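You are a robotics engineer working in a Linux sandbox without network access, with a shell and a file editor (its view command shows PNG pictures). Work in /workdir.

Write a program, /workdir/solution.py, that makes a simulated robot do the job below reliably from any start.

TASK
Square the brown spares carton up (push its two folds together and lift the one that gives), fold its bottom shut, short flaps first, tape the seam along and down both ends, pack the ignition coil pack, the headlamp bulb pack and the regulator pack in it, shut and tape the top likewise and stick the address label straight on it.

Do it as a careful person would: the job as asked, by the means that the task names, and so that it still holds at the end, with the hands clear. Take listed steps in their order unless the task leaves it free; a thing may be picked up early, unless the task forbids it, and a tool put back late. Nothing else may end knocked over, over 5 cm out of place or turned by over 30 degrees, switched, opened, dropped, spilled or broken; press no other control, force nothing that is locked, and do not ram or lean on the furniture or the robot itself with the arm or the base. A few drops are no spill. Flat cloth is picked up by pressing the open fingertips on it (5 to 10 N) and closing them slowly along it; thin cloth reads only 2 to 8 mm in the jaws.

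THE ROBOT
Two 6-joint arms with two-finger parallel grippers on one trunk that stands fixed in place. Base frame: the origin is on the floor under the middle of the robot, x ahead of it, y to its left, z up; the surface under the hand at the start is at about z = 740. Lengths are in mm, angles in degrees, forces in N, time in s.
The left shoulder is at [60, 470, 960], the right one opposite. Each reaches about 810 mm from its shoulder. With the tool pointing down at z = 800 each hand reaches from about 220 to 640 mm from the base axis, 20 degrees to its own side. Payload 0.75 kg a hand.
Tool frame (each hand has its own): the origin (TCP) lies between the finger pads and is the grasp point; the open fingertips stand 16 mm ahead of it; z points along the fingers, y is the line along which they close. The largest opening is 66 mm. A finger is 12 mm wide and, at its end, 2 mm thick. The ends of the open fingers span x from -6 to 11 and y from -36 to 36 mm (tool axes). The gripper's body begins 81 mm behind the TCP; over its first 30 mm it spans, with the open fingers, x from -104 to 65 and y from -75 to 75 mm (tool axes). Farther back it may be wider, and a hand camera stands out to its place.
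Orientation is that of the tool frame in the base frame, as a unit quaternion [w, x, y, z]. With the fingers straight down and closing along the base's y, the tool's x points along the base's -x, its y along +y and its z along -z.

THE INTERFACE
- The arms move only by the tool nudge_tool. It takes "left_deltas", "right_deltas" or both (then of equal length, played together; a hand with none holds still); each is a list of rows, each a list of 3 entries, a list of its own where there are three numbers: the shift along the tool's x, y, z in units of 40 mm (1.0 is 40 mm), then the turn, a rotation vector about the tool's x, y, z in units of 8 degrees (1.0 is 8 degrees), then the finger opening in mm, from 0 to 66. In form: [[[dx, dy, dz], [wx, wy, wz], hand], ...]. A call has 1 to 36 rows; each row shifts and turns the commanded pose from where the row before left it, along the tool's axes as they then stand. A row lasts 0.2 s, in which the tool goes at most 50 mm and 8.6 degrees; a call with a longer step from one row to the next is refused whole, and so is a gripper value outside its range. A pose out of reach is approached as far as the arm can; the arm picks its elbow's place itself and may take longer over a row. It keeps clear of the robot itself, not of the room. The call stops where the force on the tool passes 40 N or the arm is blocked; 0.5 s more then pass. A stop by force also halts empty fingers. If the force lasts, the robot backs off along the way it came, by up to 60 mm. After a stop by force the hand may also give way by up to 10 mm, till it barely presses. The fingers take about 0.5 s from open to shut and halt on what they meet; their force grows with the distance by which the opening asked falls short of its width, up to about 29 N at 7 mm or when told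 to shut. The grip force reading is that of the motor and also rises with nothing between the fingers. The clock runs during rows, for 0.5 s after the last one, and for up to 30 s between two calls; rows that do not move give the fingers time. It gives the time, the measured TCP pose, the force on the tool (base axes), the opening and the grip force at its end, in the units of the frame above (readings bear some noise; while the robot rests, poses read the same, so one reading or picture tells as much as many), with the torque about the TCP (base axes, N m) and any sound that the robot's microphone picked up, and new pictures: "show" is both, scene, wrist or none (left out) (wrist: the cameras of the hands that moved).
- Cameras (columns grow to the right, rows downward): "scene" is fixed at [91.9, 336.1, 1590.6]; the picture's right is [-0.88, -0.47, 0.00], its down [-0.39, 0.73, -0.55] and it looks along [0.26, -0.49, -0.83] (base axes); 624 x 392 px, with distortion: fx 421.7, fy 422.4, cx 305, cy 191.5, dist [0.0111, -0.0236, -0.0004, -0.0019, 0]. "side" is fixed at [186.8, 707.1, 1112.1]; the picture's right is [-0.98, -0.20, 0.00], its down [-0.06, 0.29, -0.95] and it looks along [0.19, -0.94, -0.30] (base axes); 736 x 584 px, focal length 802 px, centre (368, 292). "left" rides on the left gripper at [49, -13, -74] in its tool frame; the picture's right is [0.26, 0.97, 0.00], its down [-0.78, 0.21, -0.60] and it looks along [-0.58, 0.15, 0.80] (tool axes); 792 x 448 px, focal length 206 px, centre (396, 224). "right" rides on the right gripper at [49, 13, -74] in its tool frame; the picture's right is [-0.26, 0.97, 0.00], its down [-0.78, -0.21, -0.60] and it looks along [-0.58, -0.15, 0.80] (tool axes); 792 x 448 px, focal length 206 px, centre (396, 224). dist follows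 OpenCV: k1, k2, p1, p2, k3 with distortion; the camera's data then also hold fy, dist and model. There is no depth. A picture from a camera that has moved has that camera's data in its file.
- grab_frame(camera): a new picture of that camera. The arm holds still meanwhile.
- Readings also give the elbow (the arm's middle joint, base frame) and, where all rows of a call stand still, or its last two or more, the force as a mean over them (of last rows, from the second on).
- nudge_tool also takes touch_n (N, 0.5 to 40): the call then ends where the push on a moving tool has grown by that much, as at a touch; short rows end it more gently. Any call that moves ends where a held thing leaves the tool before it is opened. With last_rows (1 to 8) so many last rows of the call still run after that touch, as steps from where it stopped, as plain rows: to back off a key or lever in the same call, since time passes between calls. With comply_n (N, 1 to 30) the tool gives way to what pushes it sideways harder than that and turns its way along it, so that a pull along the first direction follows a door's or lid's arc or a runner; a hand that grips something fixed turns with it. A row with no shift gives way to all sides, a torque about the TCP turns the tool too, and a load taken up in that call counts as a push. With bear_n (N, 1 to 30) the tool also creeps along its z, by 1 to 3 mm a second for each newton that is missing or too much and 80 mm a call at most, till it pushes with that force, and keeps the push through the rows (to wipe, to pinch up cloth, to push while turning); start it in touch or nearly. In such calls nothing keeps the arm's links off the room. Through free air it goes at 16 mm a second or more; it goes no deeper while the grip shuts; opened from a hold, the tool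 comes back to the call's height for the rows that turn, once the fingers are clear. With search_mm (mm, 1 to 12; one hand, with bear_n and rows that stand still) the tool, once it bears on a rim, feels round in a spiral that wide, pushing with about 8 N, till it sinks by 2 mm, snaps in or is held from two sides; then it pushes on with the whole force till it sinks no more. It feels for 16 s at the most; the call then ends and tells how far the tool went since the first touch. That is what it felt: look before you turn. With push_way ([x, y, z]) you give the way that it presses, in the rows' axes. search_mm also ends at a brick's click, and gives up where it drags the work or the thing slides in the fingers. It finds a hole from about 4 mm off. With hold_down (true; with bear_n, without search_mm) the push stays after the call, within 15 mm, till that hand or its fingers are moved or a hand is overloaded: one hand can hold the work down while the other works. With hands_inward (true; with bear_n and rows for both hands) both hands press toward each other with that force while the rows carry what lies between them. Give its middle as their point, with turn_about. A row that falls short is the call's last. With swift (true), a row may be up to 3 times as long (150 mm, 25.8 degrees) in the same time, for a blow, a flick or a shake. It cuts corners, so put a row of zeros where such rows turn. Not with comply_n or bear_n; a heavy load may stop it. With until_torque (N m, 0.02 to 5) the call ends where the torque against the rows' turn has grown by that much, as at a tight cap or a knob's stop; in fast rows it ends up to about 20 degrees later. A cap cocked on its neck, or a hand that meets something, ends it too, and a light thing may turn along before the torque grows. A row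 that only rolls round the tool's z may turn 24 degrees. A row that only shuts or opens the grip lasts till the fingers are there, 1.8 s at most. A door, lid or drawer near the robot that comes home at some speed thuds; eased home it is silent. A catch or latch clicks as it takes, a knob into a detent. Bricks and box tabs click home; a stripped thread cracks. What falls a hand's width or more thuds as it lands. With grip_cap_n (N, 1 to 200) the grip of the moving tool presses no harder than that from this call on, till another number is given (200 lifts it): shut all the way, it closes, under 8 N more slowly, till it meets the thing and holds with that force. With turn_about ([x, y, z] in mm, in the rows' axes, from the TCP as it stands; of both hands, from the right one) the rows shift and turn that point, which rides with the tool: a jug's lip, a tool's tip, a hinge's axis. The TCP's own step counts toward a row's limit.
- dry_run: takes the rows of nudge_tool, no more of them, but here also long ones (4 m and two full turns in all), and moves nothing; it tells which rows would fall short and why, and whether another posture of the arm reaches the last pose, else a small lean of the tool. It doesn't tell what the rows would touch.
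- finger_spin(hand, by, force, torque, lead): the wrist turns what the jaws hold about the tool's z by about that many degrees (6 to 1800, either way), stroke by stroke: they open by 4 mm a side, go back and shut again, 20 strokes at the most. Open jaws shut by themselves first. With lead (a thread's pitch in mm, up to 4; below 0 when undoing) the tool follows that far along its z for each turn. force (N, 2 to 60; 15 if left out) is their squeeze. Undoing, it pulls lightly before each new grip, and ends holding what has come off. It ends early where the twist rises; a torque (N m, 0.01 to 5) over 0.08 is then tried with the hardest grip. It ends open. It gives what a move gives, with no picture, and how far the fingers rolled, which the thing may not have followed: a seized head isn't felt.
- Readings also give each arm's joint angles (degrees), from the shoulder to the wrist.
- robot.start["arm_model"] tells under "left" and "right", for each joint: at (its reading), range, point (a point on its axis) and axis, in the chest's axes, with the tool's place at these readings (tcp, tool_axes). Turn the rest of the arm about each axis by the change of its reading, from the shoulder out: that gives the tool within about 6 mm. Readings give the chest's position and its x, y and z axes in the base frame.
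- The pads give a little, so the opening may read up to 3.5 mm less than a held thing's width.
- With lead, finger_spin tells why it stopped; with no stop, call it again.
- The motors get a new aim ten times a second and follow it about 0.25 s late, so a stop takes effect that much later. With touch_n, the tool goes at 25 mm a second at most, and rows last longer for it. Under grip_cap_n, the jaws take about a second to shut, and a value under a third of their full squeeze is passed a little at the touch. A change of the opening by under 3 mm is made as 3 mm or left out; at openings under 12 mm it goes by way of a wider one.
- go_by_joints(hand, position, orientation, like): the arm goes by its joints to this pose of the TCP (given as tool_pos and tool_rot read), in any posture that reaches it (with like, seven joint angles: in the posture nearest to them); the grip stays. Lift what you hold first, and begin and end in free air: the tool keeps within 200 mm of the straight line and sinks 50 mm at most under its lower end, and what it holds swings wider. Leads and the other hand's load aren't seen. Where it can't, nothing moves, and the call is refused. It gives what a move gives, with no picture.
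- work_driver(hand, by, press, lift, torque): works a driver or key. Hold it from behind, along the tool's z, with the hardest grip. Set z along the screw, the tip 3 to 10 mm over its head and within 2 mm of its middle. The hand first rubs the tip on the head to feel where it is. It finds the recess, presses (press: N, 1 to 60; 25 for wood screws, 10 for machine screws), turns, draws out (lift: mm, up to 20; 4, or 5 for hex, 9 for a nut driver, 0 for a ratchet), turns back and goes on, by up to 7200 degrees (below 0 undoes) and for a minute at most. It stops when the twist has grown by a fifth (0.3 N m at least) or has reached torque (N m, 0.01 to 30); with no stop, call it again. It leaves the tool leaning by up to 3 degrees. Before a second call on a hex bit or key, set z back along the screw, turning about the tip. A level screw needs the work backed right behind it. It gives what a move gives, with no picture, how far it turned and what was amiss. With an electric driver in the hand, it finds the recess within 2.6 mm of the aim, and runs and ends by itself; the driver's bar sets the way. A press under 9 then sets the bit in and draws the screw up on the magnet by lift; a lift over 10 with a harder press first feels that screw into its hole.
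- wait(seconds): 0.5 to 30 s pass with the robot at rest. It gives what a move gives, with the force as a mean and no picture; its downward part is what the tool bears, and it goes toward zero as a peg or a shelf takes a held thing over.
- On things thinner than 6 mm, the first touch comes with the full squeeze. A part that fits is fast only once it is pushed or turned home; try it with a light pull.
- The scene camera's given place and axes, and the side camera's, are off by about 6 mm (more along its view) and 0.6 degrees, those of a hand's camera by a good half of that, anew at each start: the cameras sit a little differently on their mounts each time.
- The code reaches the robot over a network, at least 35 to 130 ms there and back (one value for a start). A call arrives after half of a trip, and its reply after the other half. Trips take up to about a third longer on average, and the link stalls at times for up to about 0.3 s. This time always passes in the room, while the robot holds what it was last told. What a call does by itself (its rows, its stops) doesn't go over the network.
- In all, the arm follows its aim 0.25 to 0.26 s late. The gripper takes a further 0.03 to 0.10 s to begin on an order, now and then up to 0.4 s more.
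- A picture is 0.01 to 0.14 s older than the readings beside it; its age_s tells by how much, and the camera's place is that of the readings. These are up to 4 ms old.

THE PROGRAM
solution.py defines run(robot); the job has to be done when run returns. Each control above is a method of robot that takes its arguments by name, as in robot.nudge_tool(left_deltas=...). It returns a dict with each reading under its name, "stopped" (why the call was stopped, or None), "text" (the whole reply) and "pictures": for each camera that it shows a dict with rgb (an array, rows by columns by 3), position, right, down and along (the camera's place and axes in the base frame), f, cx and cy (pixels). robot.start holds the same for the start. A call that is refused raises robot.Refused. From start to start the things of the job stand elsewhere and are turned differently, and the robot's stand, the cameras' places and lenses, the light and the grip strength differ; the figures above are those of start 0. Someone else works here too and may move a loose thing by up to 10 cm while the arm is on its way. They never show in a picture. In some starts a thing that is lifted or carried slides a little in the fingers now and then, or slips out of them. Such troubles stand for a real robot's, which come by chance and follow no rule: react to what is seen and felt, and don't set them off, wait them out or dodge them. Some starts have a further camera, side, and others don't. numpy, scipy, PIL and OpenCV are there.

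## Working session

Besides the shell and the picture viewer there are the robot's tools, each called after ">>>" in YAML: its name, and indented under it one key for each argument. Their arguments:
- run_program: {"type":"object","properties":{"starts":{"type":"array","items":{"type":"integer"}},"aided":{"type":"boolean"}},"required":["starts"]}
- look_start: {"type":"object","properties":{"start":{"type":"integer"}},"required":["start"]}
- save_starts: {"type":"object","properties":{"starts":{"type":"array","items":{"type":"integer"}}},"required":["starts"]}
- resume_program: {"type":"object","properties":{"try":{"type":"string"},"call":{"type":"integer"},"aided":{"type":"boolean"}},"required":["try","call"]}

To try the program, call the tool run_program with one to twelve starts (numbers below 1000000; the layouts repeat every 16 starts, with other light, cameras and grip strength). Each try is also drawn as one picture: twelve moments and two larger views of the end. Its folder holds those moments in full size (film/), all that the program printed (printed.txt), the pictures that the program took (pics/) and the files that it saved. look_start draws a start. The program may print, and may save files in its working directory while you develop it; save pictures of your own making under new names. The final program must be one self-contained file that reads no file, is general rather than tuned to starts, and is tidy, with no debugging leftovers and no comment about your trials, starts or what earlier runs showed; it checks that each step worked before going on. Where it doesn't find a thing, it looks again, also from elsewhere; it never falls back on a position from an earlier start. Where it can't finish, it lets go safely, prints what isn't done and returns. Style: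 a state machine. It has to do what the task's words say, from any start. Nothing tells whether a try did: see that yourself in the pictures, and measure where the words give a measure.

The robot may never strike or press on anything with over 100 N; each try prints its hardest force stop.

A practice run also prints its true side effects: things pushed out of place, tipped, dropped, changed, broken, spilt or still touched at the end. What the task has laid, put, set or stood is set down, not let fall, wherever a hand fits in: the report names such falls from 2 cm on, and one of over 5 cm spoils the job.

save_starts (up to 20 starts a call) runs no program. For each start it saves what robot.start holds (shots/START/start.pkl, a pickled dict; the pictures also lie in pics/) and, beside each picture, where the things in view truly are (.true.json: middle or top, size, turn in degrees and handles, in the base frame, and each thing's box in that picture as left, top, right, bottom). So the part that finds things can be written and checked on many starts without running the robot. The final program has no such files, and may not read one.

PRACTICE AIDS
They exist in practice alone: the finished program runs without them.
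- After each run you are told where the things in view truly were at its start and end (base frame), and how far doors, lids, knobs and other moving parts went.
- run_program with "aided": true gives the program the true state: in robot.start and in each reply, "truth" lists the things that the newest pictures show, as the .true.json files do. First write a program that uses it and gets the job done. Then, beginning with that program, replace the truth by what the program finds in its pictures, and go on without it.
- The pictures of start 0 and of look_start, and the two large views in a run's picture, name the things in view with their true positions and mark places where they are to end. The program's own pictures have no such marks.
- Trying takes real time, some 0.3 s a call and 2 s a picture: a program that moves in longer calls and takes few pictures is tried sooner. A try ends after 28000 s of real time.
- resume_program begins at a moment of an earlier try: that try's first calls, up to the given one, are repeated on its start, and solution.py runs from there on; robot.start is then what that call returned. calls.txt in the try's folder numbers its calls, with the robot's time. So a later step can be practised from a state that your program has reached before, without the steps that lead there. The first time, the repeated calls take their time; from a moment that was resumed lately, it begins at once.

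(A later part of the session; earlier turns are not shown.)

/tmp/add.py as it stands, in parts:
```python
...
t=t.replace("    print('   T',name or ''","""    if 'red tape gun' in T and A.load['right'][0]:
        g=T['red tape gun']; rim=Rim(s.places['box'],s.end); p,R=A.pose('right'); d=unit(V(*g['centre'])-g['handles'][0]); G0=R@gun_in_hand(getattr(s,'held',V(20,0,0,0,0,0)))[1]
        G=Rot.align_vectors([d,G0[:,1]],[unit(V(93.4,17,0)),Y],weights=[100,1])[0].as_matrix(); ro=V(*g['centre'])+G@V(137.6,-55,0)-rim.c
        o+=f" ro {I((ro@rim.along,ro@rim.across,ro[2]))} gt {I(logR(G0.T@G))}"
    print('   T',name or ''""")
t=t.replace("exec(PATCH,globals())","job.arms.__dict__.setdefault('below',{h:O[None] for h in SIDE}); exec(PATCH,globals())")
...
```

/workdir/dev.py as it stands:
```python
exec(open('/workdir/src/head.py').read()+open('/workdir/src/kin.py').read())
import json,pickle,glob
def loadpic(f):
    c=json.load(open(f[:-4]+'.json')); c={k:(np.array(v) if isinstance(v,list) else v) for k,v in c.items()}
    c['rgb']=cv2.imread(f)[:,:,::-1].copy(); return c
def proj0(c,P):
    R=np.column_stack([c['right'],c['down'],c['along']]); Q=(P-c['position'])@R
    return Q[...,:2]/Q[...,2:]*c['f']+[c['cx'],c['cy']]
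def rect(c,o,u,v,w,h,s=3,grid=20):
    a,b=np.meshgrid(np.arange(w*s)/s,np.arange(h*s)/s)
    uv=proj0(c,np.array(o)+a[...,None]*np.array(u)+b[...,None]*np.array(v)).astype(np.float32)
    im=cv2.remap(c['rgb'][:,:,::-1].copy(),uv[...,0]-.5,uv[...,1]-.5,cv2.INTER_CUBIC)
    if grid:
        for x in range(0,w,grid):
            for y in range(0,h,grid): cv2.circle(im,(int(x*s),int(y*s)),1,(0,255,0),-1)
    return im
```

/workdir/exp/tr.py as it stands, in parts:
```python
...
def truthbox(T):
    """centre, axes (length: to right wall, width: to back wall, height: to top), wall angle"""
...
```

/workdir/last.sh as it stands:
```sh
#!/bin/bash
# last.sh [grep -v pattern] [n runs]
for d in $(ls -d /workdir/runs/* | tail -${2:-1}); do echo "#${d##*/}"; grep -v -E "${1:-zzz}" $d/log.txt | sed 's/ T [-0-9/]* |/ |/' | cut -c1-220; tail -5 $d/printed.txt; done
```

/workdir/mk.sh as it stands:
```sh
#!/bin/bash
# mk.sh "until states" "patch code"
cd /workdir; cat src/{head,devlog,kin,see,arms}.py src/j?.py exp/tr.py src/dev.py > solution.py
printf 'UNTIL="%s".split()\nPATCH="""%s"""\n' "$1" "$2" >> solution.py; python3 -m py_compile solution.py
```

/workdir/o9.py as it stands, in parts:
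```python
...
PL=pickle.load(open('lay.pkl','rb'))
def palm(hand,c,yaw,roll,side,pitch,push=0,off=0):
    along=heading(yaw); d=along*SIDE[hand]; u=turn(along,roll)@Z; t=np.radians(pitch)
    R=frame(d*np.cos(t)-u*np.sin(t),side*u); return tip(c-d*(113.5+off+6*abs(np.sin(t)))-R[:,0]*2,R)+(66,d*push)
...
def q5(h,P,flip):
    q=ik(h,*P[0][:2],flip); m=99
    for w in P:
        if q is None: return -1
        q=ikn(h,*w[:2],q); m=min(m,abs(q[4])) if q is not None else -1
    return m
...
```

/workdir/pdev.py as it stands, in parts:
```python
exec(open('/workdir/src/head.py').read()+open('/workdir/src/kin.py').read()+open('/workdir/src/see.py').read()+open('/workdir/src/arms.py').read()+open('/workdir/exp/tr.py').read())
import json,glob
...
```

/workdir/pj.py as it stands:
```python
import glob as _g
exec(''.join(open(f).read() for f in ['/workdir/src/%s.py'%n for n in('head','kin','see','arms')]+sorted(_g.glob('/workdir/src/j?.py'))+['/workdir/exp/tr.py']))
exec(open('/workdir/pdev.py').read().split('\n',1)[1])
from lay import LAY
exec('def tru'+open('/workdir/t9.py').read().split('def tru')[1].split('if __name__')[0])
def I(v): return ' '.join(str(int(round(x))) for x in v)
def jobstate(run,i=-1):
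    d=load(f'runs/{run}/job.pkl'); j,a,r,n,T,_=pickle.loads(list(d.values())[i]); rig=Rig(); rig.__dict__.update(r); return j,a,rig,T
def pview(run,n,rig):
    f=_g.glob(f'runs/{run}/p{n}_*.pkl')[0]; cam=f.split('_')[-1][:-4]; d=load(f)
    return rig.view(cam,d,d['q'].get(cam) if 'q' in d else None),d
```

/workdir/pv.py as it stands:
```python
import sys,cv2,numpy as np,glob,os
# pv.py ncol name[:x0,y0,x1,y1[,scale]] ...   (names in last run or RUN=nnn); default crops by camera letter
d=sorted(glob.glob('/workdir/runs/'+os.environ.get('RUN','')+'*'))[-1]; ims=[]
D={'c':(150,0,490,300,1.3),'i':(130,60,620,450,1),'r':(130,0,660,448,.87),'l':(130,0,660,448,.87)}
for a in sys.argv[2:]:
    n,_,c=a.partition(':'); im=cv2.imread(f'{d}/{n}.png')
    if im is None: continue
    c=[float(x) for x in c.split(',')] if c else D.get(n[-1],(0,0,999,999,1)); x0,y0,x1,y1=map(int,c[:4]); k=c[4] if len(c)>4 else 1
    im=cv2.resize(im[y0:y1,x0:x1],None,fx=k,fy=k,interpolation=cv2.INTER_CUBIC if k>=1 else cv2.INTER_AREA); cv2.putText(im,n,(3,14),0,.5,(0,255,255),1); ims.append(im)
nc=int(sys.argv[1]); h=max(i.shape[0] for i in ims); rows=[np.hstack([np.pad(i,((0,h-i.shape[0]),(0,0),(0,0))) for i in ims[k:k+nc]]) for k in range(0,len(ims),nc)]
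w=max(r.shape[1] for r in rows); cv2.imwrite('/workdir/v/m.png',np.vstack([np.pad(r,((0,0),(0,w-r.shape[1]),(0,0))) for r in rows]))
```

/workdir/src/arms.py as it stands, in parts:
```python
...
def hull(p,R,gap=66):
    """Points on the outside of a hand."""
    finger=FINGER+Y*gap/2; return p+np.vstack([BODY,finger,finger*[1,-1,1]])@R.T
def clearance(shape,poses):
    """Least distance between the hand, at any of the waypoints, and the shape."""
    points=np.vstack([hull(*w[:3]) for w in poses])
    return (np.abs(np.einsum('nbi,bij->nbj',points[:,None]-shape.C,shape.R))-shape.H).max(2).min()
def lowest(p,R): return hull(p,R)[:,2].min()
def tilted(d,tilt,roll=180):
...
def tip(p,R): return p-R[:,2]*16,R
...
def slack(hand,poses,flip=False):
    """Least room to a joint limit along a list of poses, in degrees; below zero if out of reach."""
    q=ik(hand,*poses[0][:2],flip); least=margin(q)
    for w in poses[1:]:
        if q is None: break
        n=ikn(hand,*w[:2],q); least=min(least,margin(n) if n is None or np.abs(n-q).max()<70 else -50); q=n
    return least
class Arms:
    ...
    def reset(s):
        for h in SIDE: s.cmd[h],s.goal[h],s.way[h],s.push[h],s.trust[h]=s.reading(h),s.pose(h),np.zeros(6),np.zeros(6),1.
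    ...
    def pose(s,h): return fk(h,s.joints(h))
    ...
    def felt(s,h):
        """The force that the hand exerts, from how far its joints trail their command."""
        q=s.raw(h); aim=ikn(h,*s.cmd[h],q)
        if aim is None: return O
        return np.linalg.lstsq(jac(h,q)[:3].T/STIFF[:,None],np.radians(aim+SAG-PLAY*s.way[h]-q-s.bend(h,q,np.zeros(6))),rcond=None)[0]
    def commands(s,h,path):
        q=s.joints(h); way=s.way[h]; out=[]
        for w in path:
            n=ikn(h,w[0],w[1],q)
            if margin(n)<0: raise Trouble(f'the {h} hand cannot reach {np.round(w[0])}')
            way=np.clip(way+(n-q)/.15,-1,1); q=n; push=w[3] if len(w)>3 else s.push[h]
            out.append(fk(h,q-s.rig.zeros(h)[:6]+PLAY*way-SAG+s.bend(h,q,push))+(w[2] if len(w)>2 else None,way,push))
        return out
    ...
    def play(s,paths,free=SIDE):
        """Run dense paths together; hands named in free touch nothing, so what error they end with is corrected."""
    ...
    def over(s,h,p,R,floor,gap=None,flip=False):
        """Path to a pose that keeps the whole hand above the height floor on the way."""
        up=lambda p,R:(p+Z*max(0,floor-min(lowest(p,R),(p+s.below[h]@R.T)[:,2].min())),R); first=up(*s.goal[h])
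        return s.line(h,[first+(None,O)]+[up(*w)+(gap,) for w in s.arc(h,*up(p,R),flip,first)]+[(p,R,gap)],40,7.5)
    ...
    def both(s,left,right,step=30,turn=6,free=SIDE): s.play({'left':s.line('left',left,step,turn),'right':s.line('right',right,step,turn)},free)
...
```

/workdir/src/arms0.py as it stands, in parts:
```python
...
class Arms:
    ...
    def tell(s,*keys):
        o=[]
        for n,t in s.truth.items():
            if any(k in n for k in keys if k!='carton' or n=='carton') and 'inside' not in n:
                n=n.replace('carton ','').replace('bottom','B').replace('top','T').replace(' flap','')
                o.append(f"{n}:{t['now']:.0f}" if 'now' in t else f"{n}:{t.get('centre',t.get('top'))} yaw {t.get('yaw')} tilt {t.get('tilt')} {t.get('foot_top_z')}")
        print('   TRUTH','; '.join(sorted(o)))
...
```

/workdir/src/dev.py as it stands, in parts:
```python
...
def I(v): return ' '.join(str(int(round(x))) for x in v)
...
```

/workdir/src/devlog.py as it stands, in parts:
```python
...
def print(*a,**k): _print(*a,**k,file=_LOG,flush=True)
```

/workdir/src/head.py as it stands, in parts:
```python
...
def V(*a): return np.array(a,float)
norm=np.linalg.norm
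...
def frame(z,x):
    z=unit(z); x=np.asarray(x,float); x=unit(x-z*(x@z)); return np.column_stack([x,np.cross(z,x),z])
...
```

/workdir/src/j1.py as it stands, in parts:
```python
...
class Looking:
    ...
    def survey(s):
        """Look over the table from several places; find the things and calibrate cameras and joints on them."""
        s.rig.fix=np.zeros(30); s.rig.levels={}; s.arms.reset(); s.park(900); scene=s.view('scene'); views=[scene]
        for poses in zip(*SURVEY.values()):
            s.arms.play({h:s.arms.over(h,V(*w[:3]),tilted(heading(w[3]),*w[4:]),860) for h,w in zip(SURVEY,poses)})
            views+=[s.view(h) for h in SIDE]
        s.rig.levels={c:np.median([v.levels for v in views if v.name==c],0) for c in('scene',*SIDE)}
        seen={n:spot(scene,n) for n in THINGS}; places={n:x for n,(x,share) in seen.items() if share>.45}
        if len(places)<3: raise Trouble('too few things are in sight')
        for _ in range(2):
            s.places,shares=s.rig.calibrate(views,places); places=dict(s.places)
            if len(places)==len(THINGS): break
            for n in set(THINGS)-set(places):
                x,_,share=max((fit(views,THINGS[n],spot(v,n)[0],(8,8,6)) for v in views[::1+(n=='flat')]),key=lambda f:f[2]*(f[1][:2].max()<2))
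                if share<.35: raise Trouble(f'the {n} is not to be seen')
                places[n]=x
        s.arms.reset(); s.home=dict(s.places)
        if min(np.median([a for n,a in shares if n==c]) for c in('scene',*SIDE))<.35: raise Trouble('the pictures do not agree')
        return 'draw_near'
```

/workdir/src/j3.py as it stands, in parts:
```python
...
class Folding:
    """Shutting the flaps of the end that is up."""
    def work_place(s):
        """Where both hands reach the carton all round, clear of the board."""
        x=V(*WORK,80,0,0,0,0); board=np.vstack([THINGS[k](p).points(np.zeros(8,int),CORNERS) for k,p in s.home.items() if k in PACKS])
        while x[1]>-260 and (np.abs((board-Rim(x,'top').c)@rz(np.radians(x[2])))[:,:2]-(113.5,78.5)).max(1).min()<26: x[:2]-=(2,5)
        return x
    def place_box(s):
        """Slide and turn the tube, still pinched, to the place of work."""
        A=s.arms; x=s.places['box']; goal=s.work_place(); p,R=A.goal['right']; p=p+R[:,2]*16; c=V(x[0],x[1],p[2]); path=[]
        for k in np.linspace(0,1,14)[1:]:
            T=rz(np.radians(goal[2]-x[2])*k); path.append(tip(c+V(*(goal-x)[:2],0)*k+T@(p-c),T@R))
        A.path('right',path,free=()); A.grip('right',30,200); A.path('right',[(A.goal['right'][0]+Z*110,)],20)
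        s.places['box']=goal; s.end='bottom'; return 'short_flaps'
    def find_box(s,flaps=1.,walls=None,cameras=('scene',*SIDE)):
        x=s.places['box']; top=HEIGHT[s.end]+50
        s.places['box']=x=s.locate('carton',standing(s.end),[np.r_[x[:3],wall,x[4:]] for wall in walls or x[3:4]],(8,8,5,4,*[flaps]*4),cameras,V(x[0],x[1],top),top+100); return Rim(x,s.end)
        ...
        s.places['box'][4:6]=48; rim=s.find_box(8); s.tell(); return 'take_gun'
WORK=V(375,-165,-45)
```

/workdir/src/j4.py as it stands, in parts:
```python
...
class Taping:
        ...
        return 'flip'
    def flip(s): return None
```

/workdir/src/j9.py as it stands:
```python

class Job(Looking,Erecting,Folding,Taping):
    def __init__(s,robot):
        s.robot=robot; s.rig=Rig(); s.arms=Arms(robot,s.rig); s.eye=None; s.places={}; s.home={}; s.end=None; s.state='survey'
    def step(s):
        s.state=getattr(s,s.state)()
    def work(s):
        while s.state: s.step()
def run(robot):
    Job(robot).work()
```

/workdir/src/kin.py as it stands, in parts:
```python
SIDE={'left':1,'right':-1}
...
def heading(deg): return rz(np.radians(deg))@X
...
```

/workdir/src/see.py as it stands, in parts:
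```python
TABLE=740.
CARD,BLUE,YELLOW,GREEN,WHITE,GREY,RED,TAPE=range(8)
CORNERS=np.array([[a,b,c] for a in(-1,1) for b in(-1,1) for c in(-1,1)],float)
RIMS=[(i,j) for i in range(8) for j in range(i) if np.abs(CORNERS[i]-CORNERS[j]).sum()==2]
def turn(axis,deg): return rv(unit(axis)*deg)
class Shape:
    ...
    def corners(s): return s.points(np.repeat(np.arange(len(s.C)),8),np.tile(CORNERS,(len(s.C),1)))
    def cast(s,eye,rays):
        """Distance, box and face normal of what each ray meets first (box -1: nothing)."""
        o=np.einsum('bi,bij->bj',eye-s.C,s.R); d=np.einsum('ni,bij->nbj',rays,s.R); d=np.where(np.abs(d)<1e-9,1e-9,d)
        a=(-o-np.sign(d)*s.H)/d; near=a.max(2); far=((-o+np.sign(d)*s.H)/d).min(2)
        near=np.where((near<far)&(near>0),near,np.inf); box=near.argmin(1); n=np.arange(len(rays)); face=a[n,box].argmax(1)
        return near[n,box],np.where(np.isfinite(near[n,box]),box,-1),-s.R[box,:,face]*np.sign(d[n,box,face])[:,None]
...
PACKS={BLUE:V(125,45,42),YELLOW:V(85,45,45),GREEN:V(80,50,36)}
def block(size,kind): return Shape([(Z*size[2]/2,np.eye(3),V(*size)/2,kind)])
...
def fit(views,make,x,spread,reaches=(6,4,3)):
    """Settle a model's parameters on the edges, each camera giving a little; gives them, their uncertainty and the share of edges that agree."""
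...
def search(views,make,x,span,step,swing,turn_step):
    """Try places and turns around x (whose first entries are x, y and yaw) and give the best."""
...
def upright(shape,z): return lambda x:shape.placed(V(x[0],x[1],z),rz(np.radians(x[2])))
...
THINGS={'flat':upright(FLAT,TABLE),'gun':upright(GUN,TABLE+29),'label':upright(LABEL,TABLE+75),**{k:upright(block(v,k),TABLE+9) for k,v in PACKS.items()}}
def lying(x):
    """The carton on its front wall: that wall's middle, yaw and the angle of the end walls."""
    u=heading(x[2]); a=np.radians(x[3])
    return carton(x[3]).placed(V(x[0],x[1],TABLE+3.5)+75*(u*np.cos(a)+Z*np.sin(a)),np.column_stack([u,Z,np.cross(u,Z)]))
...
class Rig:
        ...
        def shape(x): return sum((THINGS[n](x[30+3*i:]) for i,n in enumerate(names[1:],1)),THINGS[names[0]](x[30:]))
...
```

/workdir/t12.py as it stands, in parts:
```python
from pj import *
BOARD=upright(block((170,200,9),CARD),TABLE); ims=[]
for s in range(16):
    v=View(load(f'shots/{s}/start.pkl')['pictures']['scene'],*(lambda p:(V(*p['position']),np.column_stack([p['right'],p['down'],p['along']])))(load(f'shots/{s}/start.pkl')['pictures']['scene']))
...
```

```bash
cd /workdir; cat > o11.py <<'E'
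from o9 import *
def course(h,a,b,p0,pm,p1,mid,yk,rk,high=930,zend=818):
    o=[]
    for k in np.linspace(0,1,81):
        xy=[np.interp(k,(.05,.3),(a[i],b[i])) for i in(0,1)]
        r=np.interp(k,rk,(0,180))
        o.append(palm(h,V(*xy,np.interp(k,(0,.2,.8,1),(1658.3-zend,high,high,zend))),np.interp(k,(*yk,1-yk[1],1-yk[0]),(a[2],mid,mid,b[2])),r,1,np.interp(k,(.03,.22,.78,.97),(p0,pm,-pm,-p1))))
    return o
T={lay:sum((THINGS[k](PL[lay][k]) for k in(*PACKS,'gun')),STAND+block((2000,2000,740),GREY)) for lay in(0,10)}
res=[]
for p0,pm,p1,mid,yk,rk in itertools.product((45,52),(0,15),(45,52),(-65,-80),((.1,.28),(.18,.32)),((.15,.72),(.2,.8),(.12,.85))):
    r=[]
    for h in SIDE:
        sc=[]
        for lay,a,b in((10,(345,-214,-41),(370,-215,-45)),(0,(375,-185,-45),(378,-185,-45))):
            P=course(h,a,b,p0,pm,p1,mid,yk,rk); s=slack(h,P,h=='left'); sc.append((s,q5(h,P,h=='left'),clearance(T[lay],P)))
        r.append(np.min(sc,0))
    res.append((min(np.min(r,0)-[0,5,0]),p0,pm,p1,mid,yk,rk,I(r[0]),I(r[1])))
res.sort(reverse=True)
for r in res[:12]: print(*r[1:],sep=' | ')
E
python3 o11.py
```

```text
52 | 15 | 52 | -65 | (0.1, 0.28) | (0.2, 0.8) | 19 21 13 | 14 83 54
52 | 15 | 52 | -65 | (0.1, 0.28) | (0.15, 0.72) | 24 21 13 | 15 83 56
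52 | 15 | 52 | -65 | (0.1, 0.28) | (0.12, 0.85) | 24 20 13 | 13 83 58
52 | 15 | 52 | -80 | (0.18, 0.32) | (0.15, 0.72) | 24 25 13 | 13 83 56
45 | 15 | 52 | -65 | (0.1, 0.28) | (0.2, 0.8) | 18 21 12 | 14 83 54
45 | 15 | 52 | -65 | (0.1, 0.28) | (0.15, 0.72) | 24 21 12 | 15 83 56
45 | 15 | 52 | -65 | (0.1, 0.28) | (0.12, 0.85) | 24 20 12 | 13 83 58
45 | 15 | 52 | -80 | (0.18, 0.32) | (0.15, 0.72) | 24 25 12 | 12 83 56
52 | 15 | 52 | -65 | (0.18, 0.32) | (0.15, 0.72) | 24 25 13 | 12 83 56
45 | 15 | 52 | -65 | (0.18, 0.32) | (0.15, 0.72) | 24 25 12 | 12 83 56
52 | 15 | 52 | -80 | (0.1, 0.28) | (0.15, 0.72) | 19 16 13 | 24 83 56
45 | 15 | 52 | -80 | (0.1, 0.28) | (0.15, 0.72) | 19 16 12 | 21 83 56
```

```bash
cd /workdir; python3 - <<'E'
s=open('src/j4.py').read()
s=s.replace("    def flip(s): return None\n","")
open('src/j4.py','w').write(s)
s=open('src/arms.py').read()
s=s.replace('''def clearance(shape,poses):
    """Least distance between the hand, at any of the waypoints, and the shape."""
    points=np.vstack([hull(*w[:3]) for w in poses])
    return (np.abs(np.einsum('nbi,bij->nbj',points[:,None]-shape.C,shape.R))-shape.H).max(2).min()
''','''def clearance(shape,poses):
    """Least distance between the hand, at any of the waypoints, and the shape."""
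    return shape.distance(np.vstack([hull(*w[:3]) for w in poses]))
''')
open('src/arms.py','w').write(s)
s=open('src/see.py').read()
s=s.replace('''    def cast(s,eye,rays):''','''    def edges(s):
        """Points along all the boxes' edges."""
        local=np.array([CORNERS[i]*(1-k)+CORNERS[j]*k for i,j in RIMS for k in np.linspace(0,1,7)])
        return s.points(np.repeat(np.arange(len(s.C)),len(local)),np.tile(local,(len(s.C),1)))
    def distance(s,points): return (np.abs(np.einsum('nbi,bij->nbj',points[:,None]-s.C,s.R))-s.H).max(2).min()
    def cast(s,eye,rays):''')
s=s.replace("def lying(x):","BOARD=upright(block((170,200,9),CARD),TABLE)\ndef lying(x):")
open('src/see.py','w').write(s)
E
cat > src/j5.py <<'E'

def palm(hand,c,yaw,roll=0,pitch=50,push=O,off=0):
    """Waypoint of an open hand with its fingertips on an end wall, the carton being rolled that far about its length."""
    d=heading(yaw)*SIDE[hand]; up=turn(heading(yaw),roll)@Z; t=np.radians(pitch); R=frame(d*np.cos(t)-up*np.sin(t),up)
    return tip(c-d*(113.5+off+6*abs(np.sin(t)))-R[:,0]*2,R)+(66,d*push[0]+Z*push[2])
def flipping_path(hand,start,goal,push):
    """Lift, roll by half a turn and lower; the hands rock on their fingertips so as to slant down at both ends."""
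    out=[]
    for k in np.linspace(0,1,70):
        x,y=(np.interp(k,(.08,.35),(start[i],goal[i])) for i in(0,1)); z=np.interp(k,(0,.2,.78,1),(840,930,930,822))
        out.append(palm(hand,V(x,y,z),np.interp(k,(.12,.29,.71,.88),(start[2],-70,-70,goal[2])),np.interp(k,(.15,.72),(0,180)),np.interp(k,(.03,.22,.78,.97),(50,15,-15,-50)),push))
    return out
class Turning:
    """Moving the carton between both hands."""
    def span(s): return norm(np.subtract(*[p+R[:,2]*16 for p,R in map(s.arms.pose,SIDE)]))
    def flip(s):
        """Press both end walls and turn the carton onto its taped bottom."""
        A=s.arms; x=s.places['box']; old=x[:2]; hover=lambda h,x,up:palm(h,V(x[0],x[1],840+up),x[2],off=30)
        A.play({h:A.over(h,*hover(h,x,110)[:2],935,66,h=='left') for h in SIDE}); s.find_box(1); x=s.places['box']; s.tell('f0',('scene','side'))
        if norm(x[:2]-old)>25: return 'flip'
        c=V(x[0],x[1],840); goal=s.work_place(); squeeze=X*7
        A.both(*[[hover(h,x,20),palm(h,c,x[2],off=10)] for h in SIDE],20)
        A.both(*[[palm(h,c,x[2]),palm(h,c,x[2],push=squeeze)] for h in SIDE],4,free=()); s.tell('f1',('scene','side')); print('span',s.span())
        paths={h:flipping_path(h,x,goal,squeeze+Z*.4) for h in SIDE}
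        for a,b in((0,14),(14,32),(32,52),(52,70)):
            A.play({h:paths[h][a:b] for h in SIDE},()); s.tell(f'f{b}',('scene','side')); print('span',s.span())
        c=V(goal[0],goal[1],817); down=lambda h,up,*more:palm(h,c+Z*up,goal[2],180,-50,*more)
        A.both(*[[down(h,0,squeeze-Z*2)] for h in SIDE],2,free=()); s.tell('f8',('scene','side'))
        A.both(*[[down(h,0,O,2),down(h,5,O,25),down(h,130,O,50)] for h in SIDE],15,free=())
        s.end='top'; s.places['box']=V(*goal[:3],90,0,0,0,0); s.find_box(3); s.tell('f9',('scene','side')); return 'pack'
    def pack(s): return None
E
sed -i 's/Folding,Taping)/Folding,Taping,Turning)/' src/j9.py
python3 - <<'E'
s=open('/workdir/src/j3.py').read()
i=s.index("    def work_place(s):"); j=s.index("    def place_box(s):")
s=s[:i]+'''    def work_place(s):
        """Where both hands reach the carton all round, clear of the board."""
        x=V(*WORK,80,0,0,0,0); board=BOARD(s.places['board'])
        while x[1]>-250 and board.distance(upright(block((227,157,5),CARD),TABLE)(x).edges())<18: x[:2]-=(1.5,5)
        return x
'''+s[j:]
s=s.replace("WORK=V(375,-165,-45)","WORK=V(378,-180,-45)")
open('/workdir/src/j3.py','w').write(s)
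s=open('/workdir/src/j1.py').read()
s=s.replace("        s.arms.reset(); s.home=dict(s.places)\n","""        s.arms.reset(); packs=sum((THINGS[k](s.places[k]) for k in(YELLOW,GREEN)),THINGS[BLUE](s.places[BLUE]))
        x=search([scene],BOARD,V(*packs.C.mean(0)[:2],s.places[BLUE][2]),16,4,10,5); s.places['board']=fit([scene],lambda x:BOARD(x)+packs,x,(8,8,6))[0]
""")
open('/workdir/src/j1.py','w').write(s)
E
./mk.sh 'pack' "JOB.places['board']=V(389,44,15); print(JOB.work_place())"
```

```text
(no output)
```

>>> resume_program:
  try: "080_start10"
  call: 207
  aided: true

```text
start 10: the program ran to its end; ended at 347 s after 12 calls; force stops 0; side effects: pk carton right is still touched; pk carton left is still touched; picture: runs/081_start10/film.png
truly, at the start (base frame, mm): brown spares carton middle [472.0, -208.0, 742.0], turned -94.0 degrees; ignition coil pack middle [372.0, 110.0, 770.0], turned -75.0 degrees; brown spares carton inside top [428.0, -205.0, 818.0], turned -94.0 degrees; headlamp bulb pack middle [356.0, -6.0, 771.0], turned -75.0 degrees; regulator pack middle [443.0, 17.0, 767.0], turned -75.0 degrees; address label middle [567.0, 110.0, 815.0], turned -80.0 degrees; brown spares carton back bottom flap middle [374.0, -352.0, 751.0], turned to 0.0 degrees (shut 90.0, open 0.0); small goods board middle [389.0, 44.0, 744.0], turned -75.0 degrees; brown spares carton front bottom flap middle [384.0, -202.0, 742.0], turned to 0.0 degrees (shut 90.0, open 0.0); brown spares carton back wall middle [463.0, -358.0, 751.0], turned to 178.0 degrees (shut 90.0, open 0.0); brown spares carton left bottom flap middle [390.0, -168.0, 748.0], turned to 0.0 degrees (shut 90.0, open 0.0); brown spares carton left wall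 middle [475.0, -173.0, 748.0], turned to 2.0 degrees (shut 90.0, open 0.0); brown spares carton back top flap middle [551.0, -364.0, 751.0], turned to 0.0 degrees (shut 90.0, open 0.0); brown spares carton front top flap middle [561.0, -214.0, 742.0], turned to 0.0 degrees (shut 90.0, open 0.0); brown spares carton left top flap middle [559.0, -179.0, 748.0], turned to 0.0 degrees (shut 90.0, open 0.0); label feeder middle [593.0, 115.0, 777.0], turned -80.0 degrees
truly, at the end (base frame, mm): brown spares carton middle [294.0, -272.0, 866.0], turned -39.0 degrees; ignition coil pack middle [372.0, 110.0, 770.0], turned -75.0 degrees; brown spares carton inside top [343.0, -212.0, 911.0], turned -39.0 degrees; headlamp bulb pack middle [358.0, -7.0, 771.0], turned -75.0 degrees; regulator pack middle [443.0, 17.0, 767.0], turned -75.0 degrees; address label middle [567.0, 110.0, 815.0], turned -80.0 degrees; brown spares carton left wall middle [258.0, -144.0, 866.0], turned to 87.5 degrees (shut 90.0, open 0.0); brown spares carton right wall middle [432.0, -284.0, 866.0], turned to 87.5 degrees (shut 90.0, open 0.0); brown spares carton right top flap middle [432.0, -284.0, 782.0], turned to -0.0 degrees (shut 90.0, open 0.0); brown spares carton left top flap middle [258.0, -144.0, 782.0], turned to 0.0 degrees (shut 90.0, open 0.0); brown spares carton left bottom flap middle [287.0, -169.0, 910.0], turned to 94.4 degrees (shut 90.0, open 0.0); brown spares carton right bottom flap middle [404.0, -259.0, 909.0], turned to 96.3 degrees (shut 90.0, open 0.0); brown spares carton front bottom flap middle [318.0, -242.0, 917.0], turned to 90.4 degrees (shut 90.0, open 0.0); brown spares carton back bottom flap middle [372.0, -186.0, 917.0], turned to 90.5 degrees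 (shut 90.0, open 0.0); brown spares carton back wall middle [396.0, -156.0, 866.0], turned to 92.5 degrees (shut 90.0, open 0.0); brown spares carton back top flap middle [396.0, -157.0, 778.0], turned to 0.7 degrees (shut 90.0, open 0.0)
truly, parts that move: brown spares carton back bottom flap turns from 90 (shut) to 0 (open) degrees: 0 at the start, 0 to 90.5 on the way, 90.5 at the end; brown spares carton front bottom flap turns from 90 (shut) to 0 (open) degrees: 0 at the start, 0 to 90.4 on the way, 90.4 at the end; brown spares carton back wall turns from 90 (shut) to 0 (open) degrees: 178 at the start, 92.5 to 178 on the way, 92.5 at the end; brown spares carton left bottom flap turns from 90 (shut) to 0 (open) degrees: 0 at the start, 0 to 94.4 on the way, 94.4 at the end; brown spares carton left wall turns from 90 (shut) to 0 (open) degrees: 2 at the start, 2 to 87.5 on the way, 87.5 at the end; brown spares carton back top flap turns from 90 (shut) to 0 (open) degrees: 0 at the start, 0 to 0.7 on the way, 0.7 at the end; brown spares carton front top flap turns from 90 (shut) to 0 (open) degrees: 0 at the start, 0 to 0 on the way, 0 at the end; brown spares carton left top flap turns from 90 (shut) to 0 (open) degrees: 0 at the start, 0 to 0 on the way, 0 at the end
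```

```bash
cd /workdir; ./last.sh
```

```text
#081_start10
resumed (np.float64(0.20000000000004547), '/workdir/runs/080_start10/job.pkl')
[ 363. -230.  -45.   80.    0.    0.    0.    0.]
== flip call 207 t=333 real=0
   found 211 [347.1, -217.7, -41.2, 87.6, 89.7, 89.4, 90.1, 90.0] [0.8 0.8] 0.59
   T f0 c 345 -214 866 l -41/0 hz -1.00 th 88 B 90/90/94/96 | l e -2 0 -1 f 1 -1 -1 g66 r e -1 0 -2 f 1 0 2 g66
   T f1 c 345 -214 866 l -39/0 hz -1.00 th 88 B 90/90/94/96 | l e -4 -1 -1 f 6 -5 0 g66 r e -2 -4 -3 f -5 6 2 g66
span 242.40336698673312
    aims={h:s.commands(h,v) for h,v in paths.items()}
  File "solution.py", line 374, in commands
    out.append(fk(h,q-s.rig.zeros(h)[:6]+PLAY*way-SAG+s.bend(h,q,push))+(w[2] if len(w)>2 else None,way,push))
  File "solution.py", line 361, in bend
    weight,at=s.load[h]; total=push+np.r_[Z*weight,np.cross(fk(h,q)[1]@at/1000,Z*weight)]
ValueError: operands could not be broadcast together with shapes (3,) (6,) 
   T end c 345 -214 866 l -39/0 hz -1.00 th 88 B 90/90/94/96 | l e -4 -1 -1 f 6 -5 0 g66 r e -2 -4 -3 f -5 6 2 g66
== end call 219 t=347 real=19
```

```bash
cd /workdir; sed -i 's/push=w\[3\] if len(w)>3 else s.push\[h\]$/push=np.r_[w[3],O][:6] if len(w)>3 else s.push[h]/' src/arms.py; grep -n "push=np.r_" src/arms.py | cut -c1-150; ./mk.sh 'pack' "JOB.places['board']=V(389,44,15)"
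```

```text
61:            way=np.clip(way+(n-q)/.15,-1,1); q=n; push=np.r_[w[3],O][:6] if len(w)>3 else s.push[h]
```

>>> resume_program:
  try: "080_start10"
  call: 207
  aided: true

```text
start 10: the program ran to its end; ended at 363 s after 22 calls; force stops 1, the hardest at 46 N; side effects: pk carton left is still touched; pk carton left bottom is still touched; pk carton right bottom is still touched; pk carton front bottom is still touched; pk carton back bottom is still touched; picture: runs/082_start10/film.png
truly, at the start (base frame, mm): brown spares carton middle [472.0, -208.0, 742.0], turned -94.0 degrees; ignition coil pack middle [372.0, 110.0, 770.0], turned -75.0 degrees; brown spares carton inside top [428.0, -205.0, 818.0], turned -94.0 degrees; headlamp bulb pack middle [356.0, -6.0, 771.0], turned -75.0 degrees; regulator pack middle [443.0, 17.0, 767.0], turned -75.0 degrees; address label middle [567.0, 110.0, 815.0], turned -80.0 degrees; brown spares carton back bottom flap middle [374.0, -352.0, 751.0], turned to 0.0 degrees (shut 90.0, open 0.0); small goods board middle [389.0, 44.0, 744.0], turned -75.0 degrees; brown spares carton front bottom flap middle [384.0, -202.0, 742.0], turned to 0.0 degrees (shut 90.0, open 0.0); brown spares carton back wall middle [463.0, -358.0, 751.0], turned to 178.0 degrees (shut 90.0, open 0.0); brown spares carton left bottom flap middle [390.0, -168.0, 748.0], turned to 0.0 degrees (shut 90.0, open 0.0); brown spares carton left wall middle [475.0, -173.0, 748.0], turned to 2.0 degrees (shut 90.0, open 0.0); brown spares carton back top flap middle [551.0, -364.0, 751.0], turned to 0.0 degrees (shut 90.0, open 0.0); brown spares carton front top flap middle [561.0, -214.0, 742.0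], turned to 0.0 degrees (shut 90.0, open 0.0); brown spares carton left top flap middle [559.0, -179.0, 748.0], turned to 0.0 degrees (shut 90.0, open 0.0); label feeder middle [593.0, 115.0, 777.0], turned -80.0 degrees
truly, at the end (base frame, mm): brown spares carton middle [363.0, -226.0, 866.0], turned -63.0 degrees; ignition coil pack middle [372.0, 110.0, 770.0], turned -75.0 degrees; brown spares carton inside top [432.0, -191.0, 910.0], turned -63.0 degrees; headlamp bulb pack middle [358.0, -7.0, 771.0], turned -75.0 degrees; regulator pack middle [443.0, 17.0, 767.0], turned -75.0 degrees; address label middle [567.0, 110.0, 815.0], turned -80.0 degrees; brown spares carton right bottom flap middle [468.0, -259.0, 904.0], turned to 102.3 degrees (shut 90.0, open 0.0); brown spares carton right wall middle [484.0, -293.0, 865.0], turned to 87.5 degrees (shut 90.0, open 0.0); brown spares carton left bottom flap middle [398.0, -129.0, 909.0], turned to 94.1 degrees (shut 90.0, open 0.0); brown spares carton left wall middle [382.0, -94.0, 865.0], turned to 87.5 degrees (shut 90.0, open 0.0); brown spares carton front bottom flap middle [397.0, -208.0, 916.0], turned to 90.4 degrees (shut 90.0, open 0.0); brown spares carton back bottom flap middle [469.0, -179.0, 915.0], turned to 90.4 degrees (shut 90.0, open 0.0); brown spares carton right top flap middle [482.0, -294.0, 780.0], turned to 0.5 degrees (shut 90.0, open 0.0); brown spares carton back wall middle [502.0, -162.0, 864.0], turned to 92.5 degrees (shut 90.0, open 0.0); brown spares carton left top flap middle [380.0, -94.0, 780.0], turned to -0.4 degrees (shut 90.0, open 0.0); brown spares carton front top flap middle [358.0, -229.0, 778.0], turned to -6.6 degrees (shut 90.0, open 0.0)
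truly, parts that move: brown spares carton back bottom flap turns from 90 (shut) to 0 (open) degrees: 0 at the start, 0 to 90.5 on the way, 90.4 at the end; brown spares carton front bottom flap turns from 90 (shut) to 0 (open) degrees: 0 at the start, 0 to 90.4 on the way, 90.4 at the end; brown spares carton back wall turns from 90 (shut) to 0 (open) degrees: 178 at the start, 92.5 to 178 on the way, 92.5 at the end; brown spares carton left bottom flap turns from 90 (shut) to 0 (open) degrees: 0 at the start, 0 to 94.4 on the way, 94.1 at the end; brown spares carton left wall turns from 90 (shut) to 0 (open) degrees: 2 at the start, 2 to 87.5 on the way, 87.5 at the end; brown spares carton back top flap turns from 90 (shut) to 0 (open) degrees: 0 at the start, 0 to 5.5 on the way, 5.5 at the end; brown spares carton front top flap turns from 90 (shut) to 0 (open) degrees: 0 at the start, -6.6 to 0.5 on the way, -6.6 at the end; brown spares carton left top flap turns from 90 (shut) to 0 (open) degrees: 0 at the start, -0.4 to 0 on the way, -0.4 at the end
```

```bash
cd /workdir; ./last.sh; python3 pv.py 3 f1c f14c f32c f1i f14i f32i
```

```text
#082_start10
resumed (np.float64(0.20000000000004547), '/workdir/runs/080_start10/job.pkl')
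== flip call 207 t=333 real=0
   found 211 [347.2, -217.6, -41.2, 87.6, 89.7, 89.3, 90.1, 90.0] [0.8 0.8] 0.6
   T f0 c 345 -214 866 l -41/0 hz -1.00 th 88 B 90/90/94/96 | l e -3 1 -2 f 1 -2 -1 g66 r e -1 0 -2 f 1 0 2 g66
   T f1 c 346 -214 866 l -39/-0 hz -1.00 th 88 B 90/90/94/96 | l e -4 -2 -1 f 7 -7 0 g66 r e -2 -4 -4 f -5 6 3 g66
span 242.46845064158995
   T f14 c 350 -211 866 l -48/0 hz -1.00 th 88 B 90/90/94/96 | l e 9 0 3 f -3 7 2 g66 r e -5 6 -2 f -1 2 1 g66
span 219.85048824622638
   T f32 c 382 -211 866 l -60/0 hz -1.00 th 88 B 90/90/94/96 | l e -12 -11 23 f -1 9 -4 g65 r e -3 1 0 f -1 6 2 g66
span 221.64938032988601
   T f52 c 417 -196 866 l -67/0 hz -1.00 th 88 B 90/90/94/96 | l e 0 -4 1 f -5 13 4 g66 r e -6 9 -1 f 1 0 1 g66
span 214.55516957450112
  STOP 227 stopped in row 14 (right hand): the force on the tool passed its limit at 46 N (the readings are from after the stop); the commanded pose is now the m
    A.play({h:paths[h][a:b] for h in SIDE},()); s.tell(f'f{b}',('scene','side')); print('span',s.span())
  File "solution.py", line 397, in play
    s.send(**rows)
  File "solution.py", line 383, in send
    s.reset(); raise Trouble(why)
<run_path>.Trouble: stopped in row 14 (right hand): the force on the tool passed its limit at 46 N (the readings are from after the stop); the command
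   T end c 433 -194 865 l -63/-0 hz -1.00 th 88 B 90/90/94/102 | l e 0 0 0 f 0 0 -1 g66 r e 0 0 0 f 0 0 0 g66
== end call 229 t=363 real=46
```

View /workdir/v/m.png

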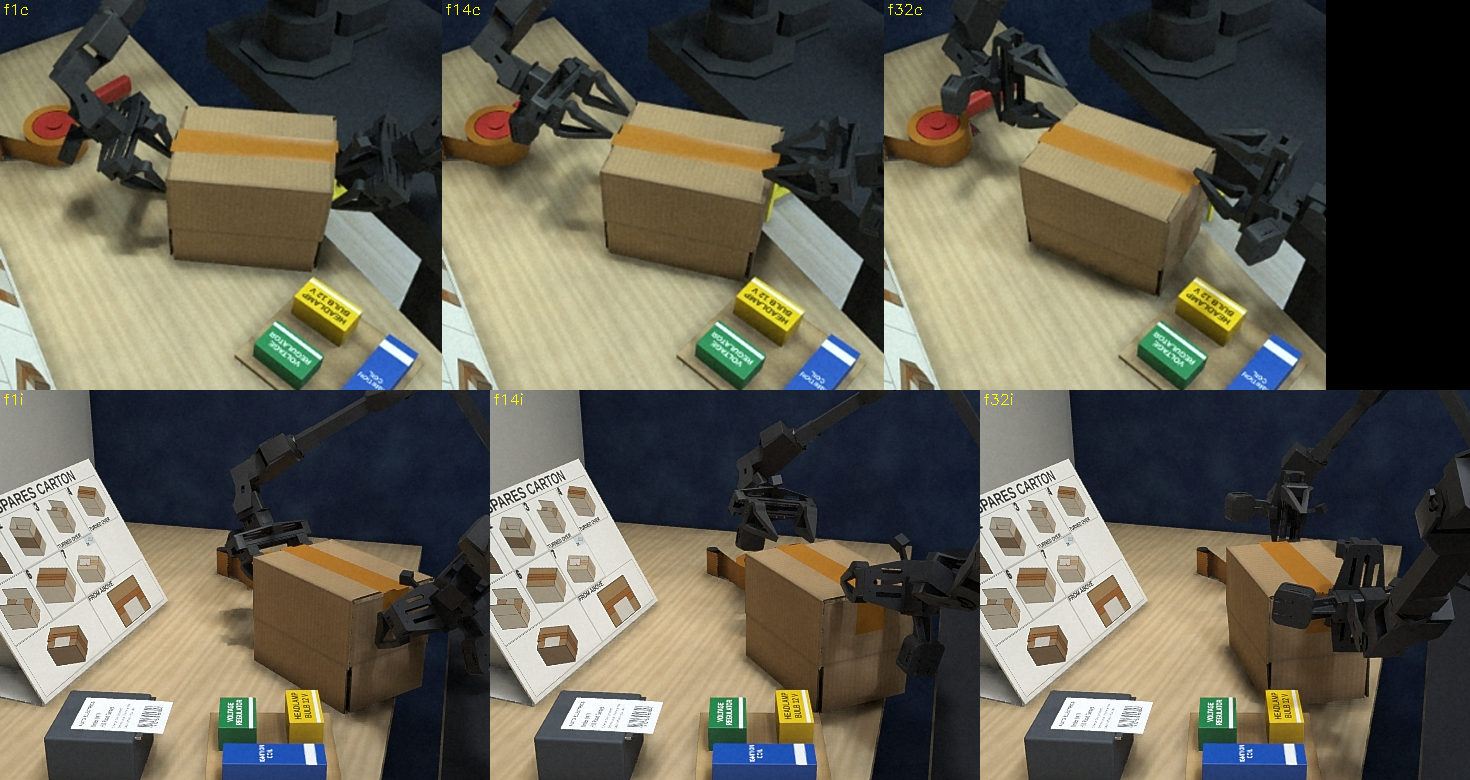

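```bash
cd /workdir; cat > exp/x.py <<'E'
JOB.places['board']=V(389,44,15)
def f(s):
    A=s.arms; x=s.places['box']; hover=lambda h,x,up:palm(h,V(x[0],x[1],840+up),x[2],off=30)
    A.play({h:A.over(h,*hover(h,x,110)[:2],935,66,h=='left') for h in SIDE}); s.find_box(1); x=s.places['box']; c=V(x[0],x[1],840)
    A.both(*[[hover(h,x,20),palm(h,c,x[2],off=10)] for h in SIDE],20); return 'g'
def g(s):
    A=s.arms; x=s.places['box']; c=V(x[0],x[1],840)
    for F in(7,14):
        A.both(*[[palm(h,c,x[2]),palm(h,c,x[2],push=X*F)] for h in SIDE],4,free=()); s.tell(); print('span',s.span())
        for up in(6,12,20):
            A.both(*[[palm(h,c+Z*up,x[2],push=X*F)] for h in SIDE],3,free=()); s.tell(f'a{F}_{up}',('scene','side')); print('span',s.span())
        s.robot.wait(seconds=3); s.tell()
        A.both(*[[palm(h,c,x[2],push=X*F),palm(h,c,x[2]),palm(h,c,x[2],off=8)] for h in SIDE],4,free=()); s.tell()
Job.f=f; Job.g=g; JOB.state='f'
E
./mk.sh 'pack' "$(cat exp/x.py)"
```

```text
(no output)
```

>>> resume_program:
  try: "080_start10"
  call: 207
  aided: true

```text
start 10: the program ran to its end; ended at 372 s after 35 calls; force stops 0; side effects: none; picture: runs/083_start10/film.png
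truly, at the start (base frame, mm): brown spares carton middle [472.0, -208.0, 742.0], turned -94.0 degrees; ignition coil pack middle [372.0, 110.0, 770.0], turned -75.0 degrees; brown spares carton inside top [428.0, -205.0, 818.0], turned -94.0 degrees; headlamp bulb pack middle [356.0, -6.0, 771.0], turned -75.0 degrees; regulator pack middle [443.0, 17.0, 767.0], turned -75.0 degrees; address label middle [567.0, 110.0, 815.0], turned -80.0 degrees; brown spares carton back bottom flap middle [374.0, -352.0, 751.0], turned to 0.0 degrees (shut 90.0, open 0.0); small goods board middle [389.0, 44.0, 744.0], turned -75.0 degrees; brown spares carton front bottom flap middle [384.0, -202.0, 742.0], turned to 0.0 degrees (shut 90.0, open 0.0); brown spares carton back wall middle [463.0, -358.0, 751.0], turned to 178.0 degrees (shut 90.0, open 0.0); brown spares carton left bottom flap middle [390.0, -168.0, 748.0], turned to 0.0 degrees (shut 90.0, open 0.0); brown spares carton left wall middle [475.0, -173.0, 748.0], turned to 2.0 degrees (shut 90.0, open 0.0); brown spares carton back top flap middle [551.0, -364.0, 751.0], turned to 0.0 degrees (shut 90.0, open 0.0); brown spares carton front top flap middle [561.0, -214.0, 742.0], turned to 0.0 degrees (shut 90.0, open 0.0); brown spares carton left top flap middle [559.0, -179.0, 748.0], turned to 0.0 degrees (shut 90.0, open 0.0); label feeder middle [593.0, 115.0, 777.0], turned -80.0 degrees
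truly, at the end (base frame, mm): brown spares carton middle [297.0, -272.0, 866.0], turned -39.0 degrees; ignition coil pack middle [372.0, 110.0, 770.0], turned -75.0 degrees; brown spares carton inside top [345.0, -212.0, 911.0], turned -39.0 degrees; headlamp bulb pack middle [358.0, -7.0, 771.0], turned -75.0 degrees; regulator pack middle [443.0, 17.0, 767.0], turned -75.0 degrees; address label middle [567.0, 110.0, 815.0], turned -80.0 degrees; brown spares carton left wall middle [260.0, -144.0, 866.0], turned to 87.4 degrees (shut 90.0, open 0.0); brown spares carton right wall middle [434.0, -284.0, 866.0], turned to 87.4 degrees (shut 90.0, open 0.0); brown spares carton left top flap middle [260.0, -144.0, 782.0], turned to 0.0 degrees (shut 90.0, open 0.0); brown spares carton right top flap middle [434.0, -284.0, 782.0], turned to -0.0 degrees (shut 90.0, open 0.0); brown spares carton right bottom flap middle [406.0, -259.0, 909.0], turned to 96.2 degrees (shut 90.0, open 0.0); brown spares carton left bottom flap middle [289.0, -169.0, 910.0], turned to 94.3 degrees (shut 90.0, open 0.0); brown spares carton front bottom flap middle [320.0, -242.0, 917.0], turned to 90.3 degrees (shut 90.0, open 0.0); brown spares carton back bottom flap middle [374.0, -186.0, 917.0], turned to 90.4 degrees (shut 90.0, open 0.0); brown spares carton back wall middle [398.0, -156.0, 866.0], turned to 92.6 degrees (shut 90.0, open 0.0); brown spares carton back top flap middle [397.0, -157.0, 778.0], turned to 0.7 degrees (shut 90.0, open 0.0)
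truly, parts that move: brown spares carton back bottom flap turns from 90 (shut) to 0 (open) degrees: 0 at the start, 0 to 90.5 on the way, 90.4 at the end; brown spares carton front bottom flap turns from 90 (shut) to 0 (open) degrees: 0 at the start, 0 to 90.4 on the way, 90.3 at the end; brown spares carton back wall turns from 90 (shut) to 0 (open) degrees: 178 at the start, 92.5 to 178 on the way, 92.6 at the end; brown spares carton left bottom flap turns from 90 (shut) to 0 (open) degrees: 0 at the start, 0 to 94.4 on the way, 94.3 at the end; brown spares carton left wall turns from 90 (shut) to 0 (open) degrees: 2 at the start, 2 to 87.5 on the way, 87.4 at the end; brown spares carton back top flap turns from 90 (shut) to 0 (open) degrees: 0 at the start, 0 to 0.7 on the way, 0.7 at the end; brown spares carton front top flap turns from 90 (shut) to 0 (open) degrees: 0 at the start, 0 to 0.5 on the way, 0.5 at the end; brown spares carton left top flap turns from 90 (shut) to 0 (open) degrees: 0 at the start, 0 to 0 on the way, 0 at the end
```

```bash
cd /workdir; ./last.sh
```

```text
#083_start10
resumed (np.float64(0.20000000000004547), '/workdir/runs/080_start10/job.pkl')
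== f call 207 t=333 real=0
   found 211 [347.1, -217.6, -41.1, 87.5, 89.7, 89.4, 90.1, 90.0] [0.8 0.8] 0.59
== g call 212 t=344 real=11
   T  c 346 -214 866 l -39/-0 hz -1.00 th 88 B 90/90/94/96 | l e -4 -2 -1 f 6 -5 1 g66 r e -1 -4 -3 f -5 6 2 g66
span 242.4052948935625
   T a7_6 c 346 -214 866 l -39/-0 hz -1.00 th 88 B 90/90/94/96 | l e -3 -1 -7 f 4 -1 3 g66 r e -1 -4 -2 f -4 7 -1 g66
span 242.75678106610457
   T a7_12 c 345 -214 866 l -39/-0 hz -1.00 th 88 B 90/90/94/96 | l e -3 -1 -6 f 5 -4 3 g66 r e -1 -3 -2 f -4 6 -1 g66
span 242.6389661749809
   T a7_20 c 346 -214 866 l -39/-0 hz -1.00 th 88 B 90/90/94/96 | l e -3 0 -7 f 5 -3 3 g66 r e -1 -3 -2 f -4 6 -1 g66
span 242.71923281729966
   T  c 346 -214 866 l -39/0 hz -1.00 th 88 B 90/90/94/96 | l e -3 0 -7 f 5 -3 3 g66 r e -1 -3 -2 f -4 6 -1 g66
   T  c 346 -215 866 l -39/0 hz -1.00 th 88 B 90/90/94/96 | l e 1 -1 -6 f -2 3 3 g66 r e -1 -3 -2 f 1 1 2 g66
   T  c 346 -214 866 l -39/0 hz -1.00 th 88 B 90/90/94/96 | l e -5 -4 -1 f 11 -9 1 g66 r e -3 -6 0 f -9 12 -1 g66
span 241.78254147820832
   T a14_6 c 346 -213 866 l -39/0 hz -1.00 th 88 B 90/90/94/96 | l e -4 -3 -5 f 10 -7 3 g66 r e -2 -5 0 f -8 13 -3 g66
span 242.5107402985129
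   T a14_12 c 346 -213 866 l -39/0 hz -1.00 th 88 B 90/90/94/96 | l e -3 -2 -8 f 9 -6 4 g66 r e -2 -5 0 f -8 13 -4 g66
span 242.1383559359038
   T a14_20 c 347 -214 866 l -39/-0 hz -1.00 th 88 B 90/90/94/96 | l e -3 -3 -8 f 9 -4 5 g66 r e -1 -5 -1 f -9 12 -2 g66
span 242.31197101263123
   T  c 347 -214 866 l -39/0 hz -1.00 th 87 B 90/90/94/96 | l e -3 -3 -8 f 9 -4 5 g66 r e -1 -5 -1 f -9 12 -2 g66
   T  c 347 -214 866 l -39/-0 hz -1.00 th 87 B 90/90/94/96 | l e 1 -1 -5 f -2 3 2 g66 r e 0 -3 -2 f 1 1 1 g66
== end call 242 t=372 real=67
```

```bash
cd /workdir
cat > exp/x.py <<'E'
JOB.places['board']=V(389,44,15)
def g(s):
    A=s.arms; x=s.places['box']; c=V(x[0],x[1],855); x[2]=-39
    def zz():
        o=[]
        for i in range(3):
            r=s.robot.grab_frame(camera='scene'); T={t['name'].replace('brown spares ',''):t for t in r['truth']}; o.append(round(truthbox(T)[0][2],1))
            if i<2: s.robot.wait(seconds=.5)
        print('   z',o,'hands',I([A.pose(h)[0][2] for h in SIDE]),'span',round(s.span(),1),I(A.felt('left')),'|',I(A.felt('right')))
    for pitch,gap in((50,66),(30,66),(30,0)):
        P=lambda h,up,F=0,off=0:(lambda w:w[:2]+(gap,w[3]))(palm(h,c+Z*up,x[2],0,pitch,X*F,off))
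        A.both(*[[P(h,0,0,12)]*3 for h in SIDE],10)
        A.both(*[[P(h,0),P(h,0,10)] for h in SIDE],4,free=()); zz()
        A.both(*[[P(h,36,10)] for h in SIDE],18,free=()); zz(); s.tell(f'a{pitch}_{gap}',('side',))
        A.both(*[[P(h,0,10),P(h,0),P(h,0,0,12)] for h in SIDE],6,free=())
Job.g=g; JOB.state='g'
E
./mk.sh 'pack' "$(cat exp/x.py)"
```

```text
(no output)
```

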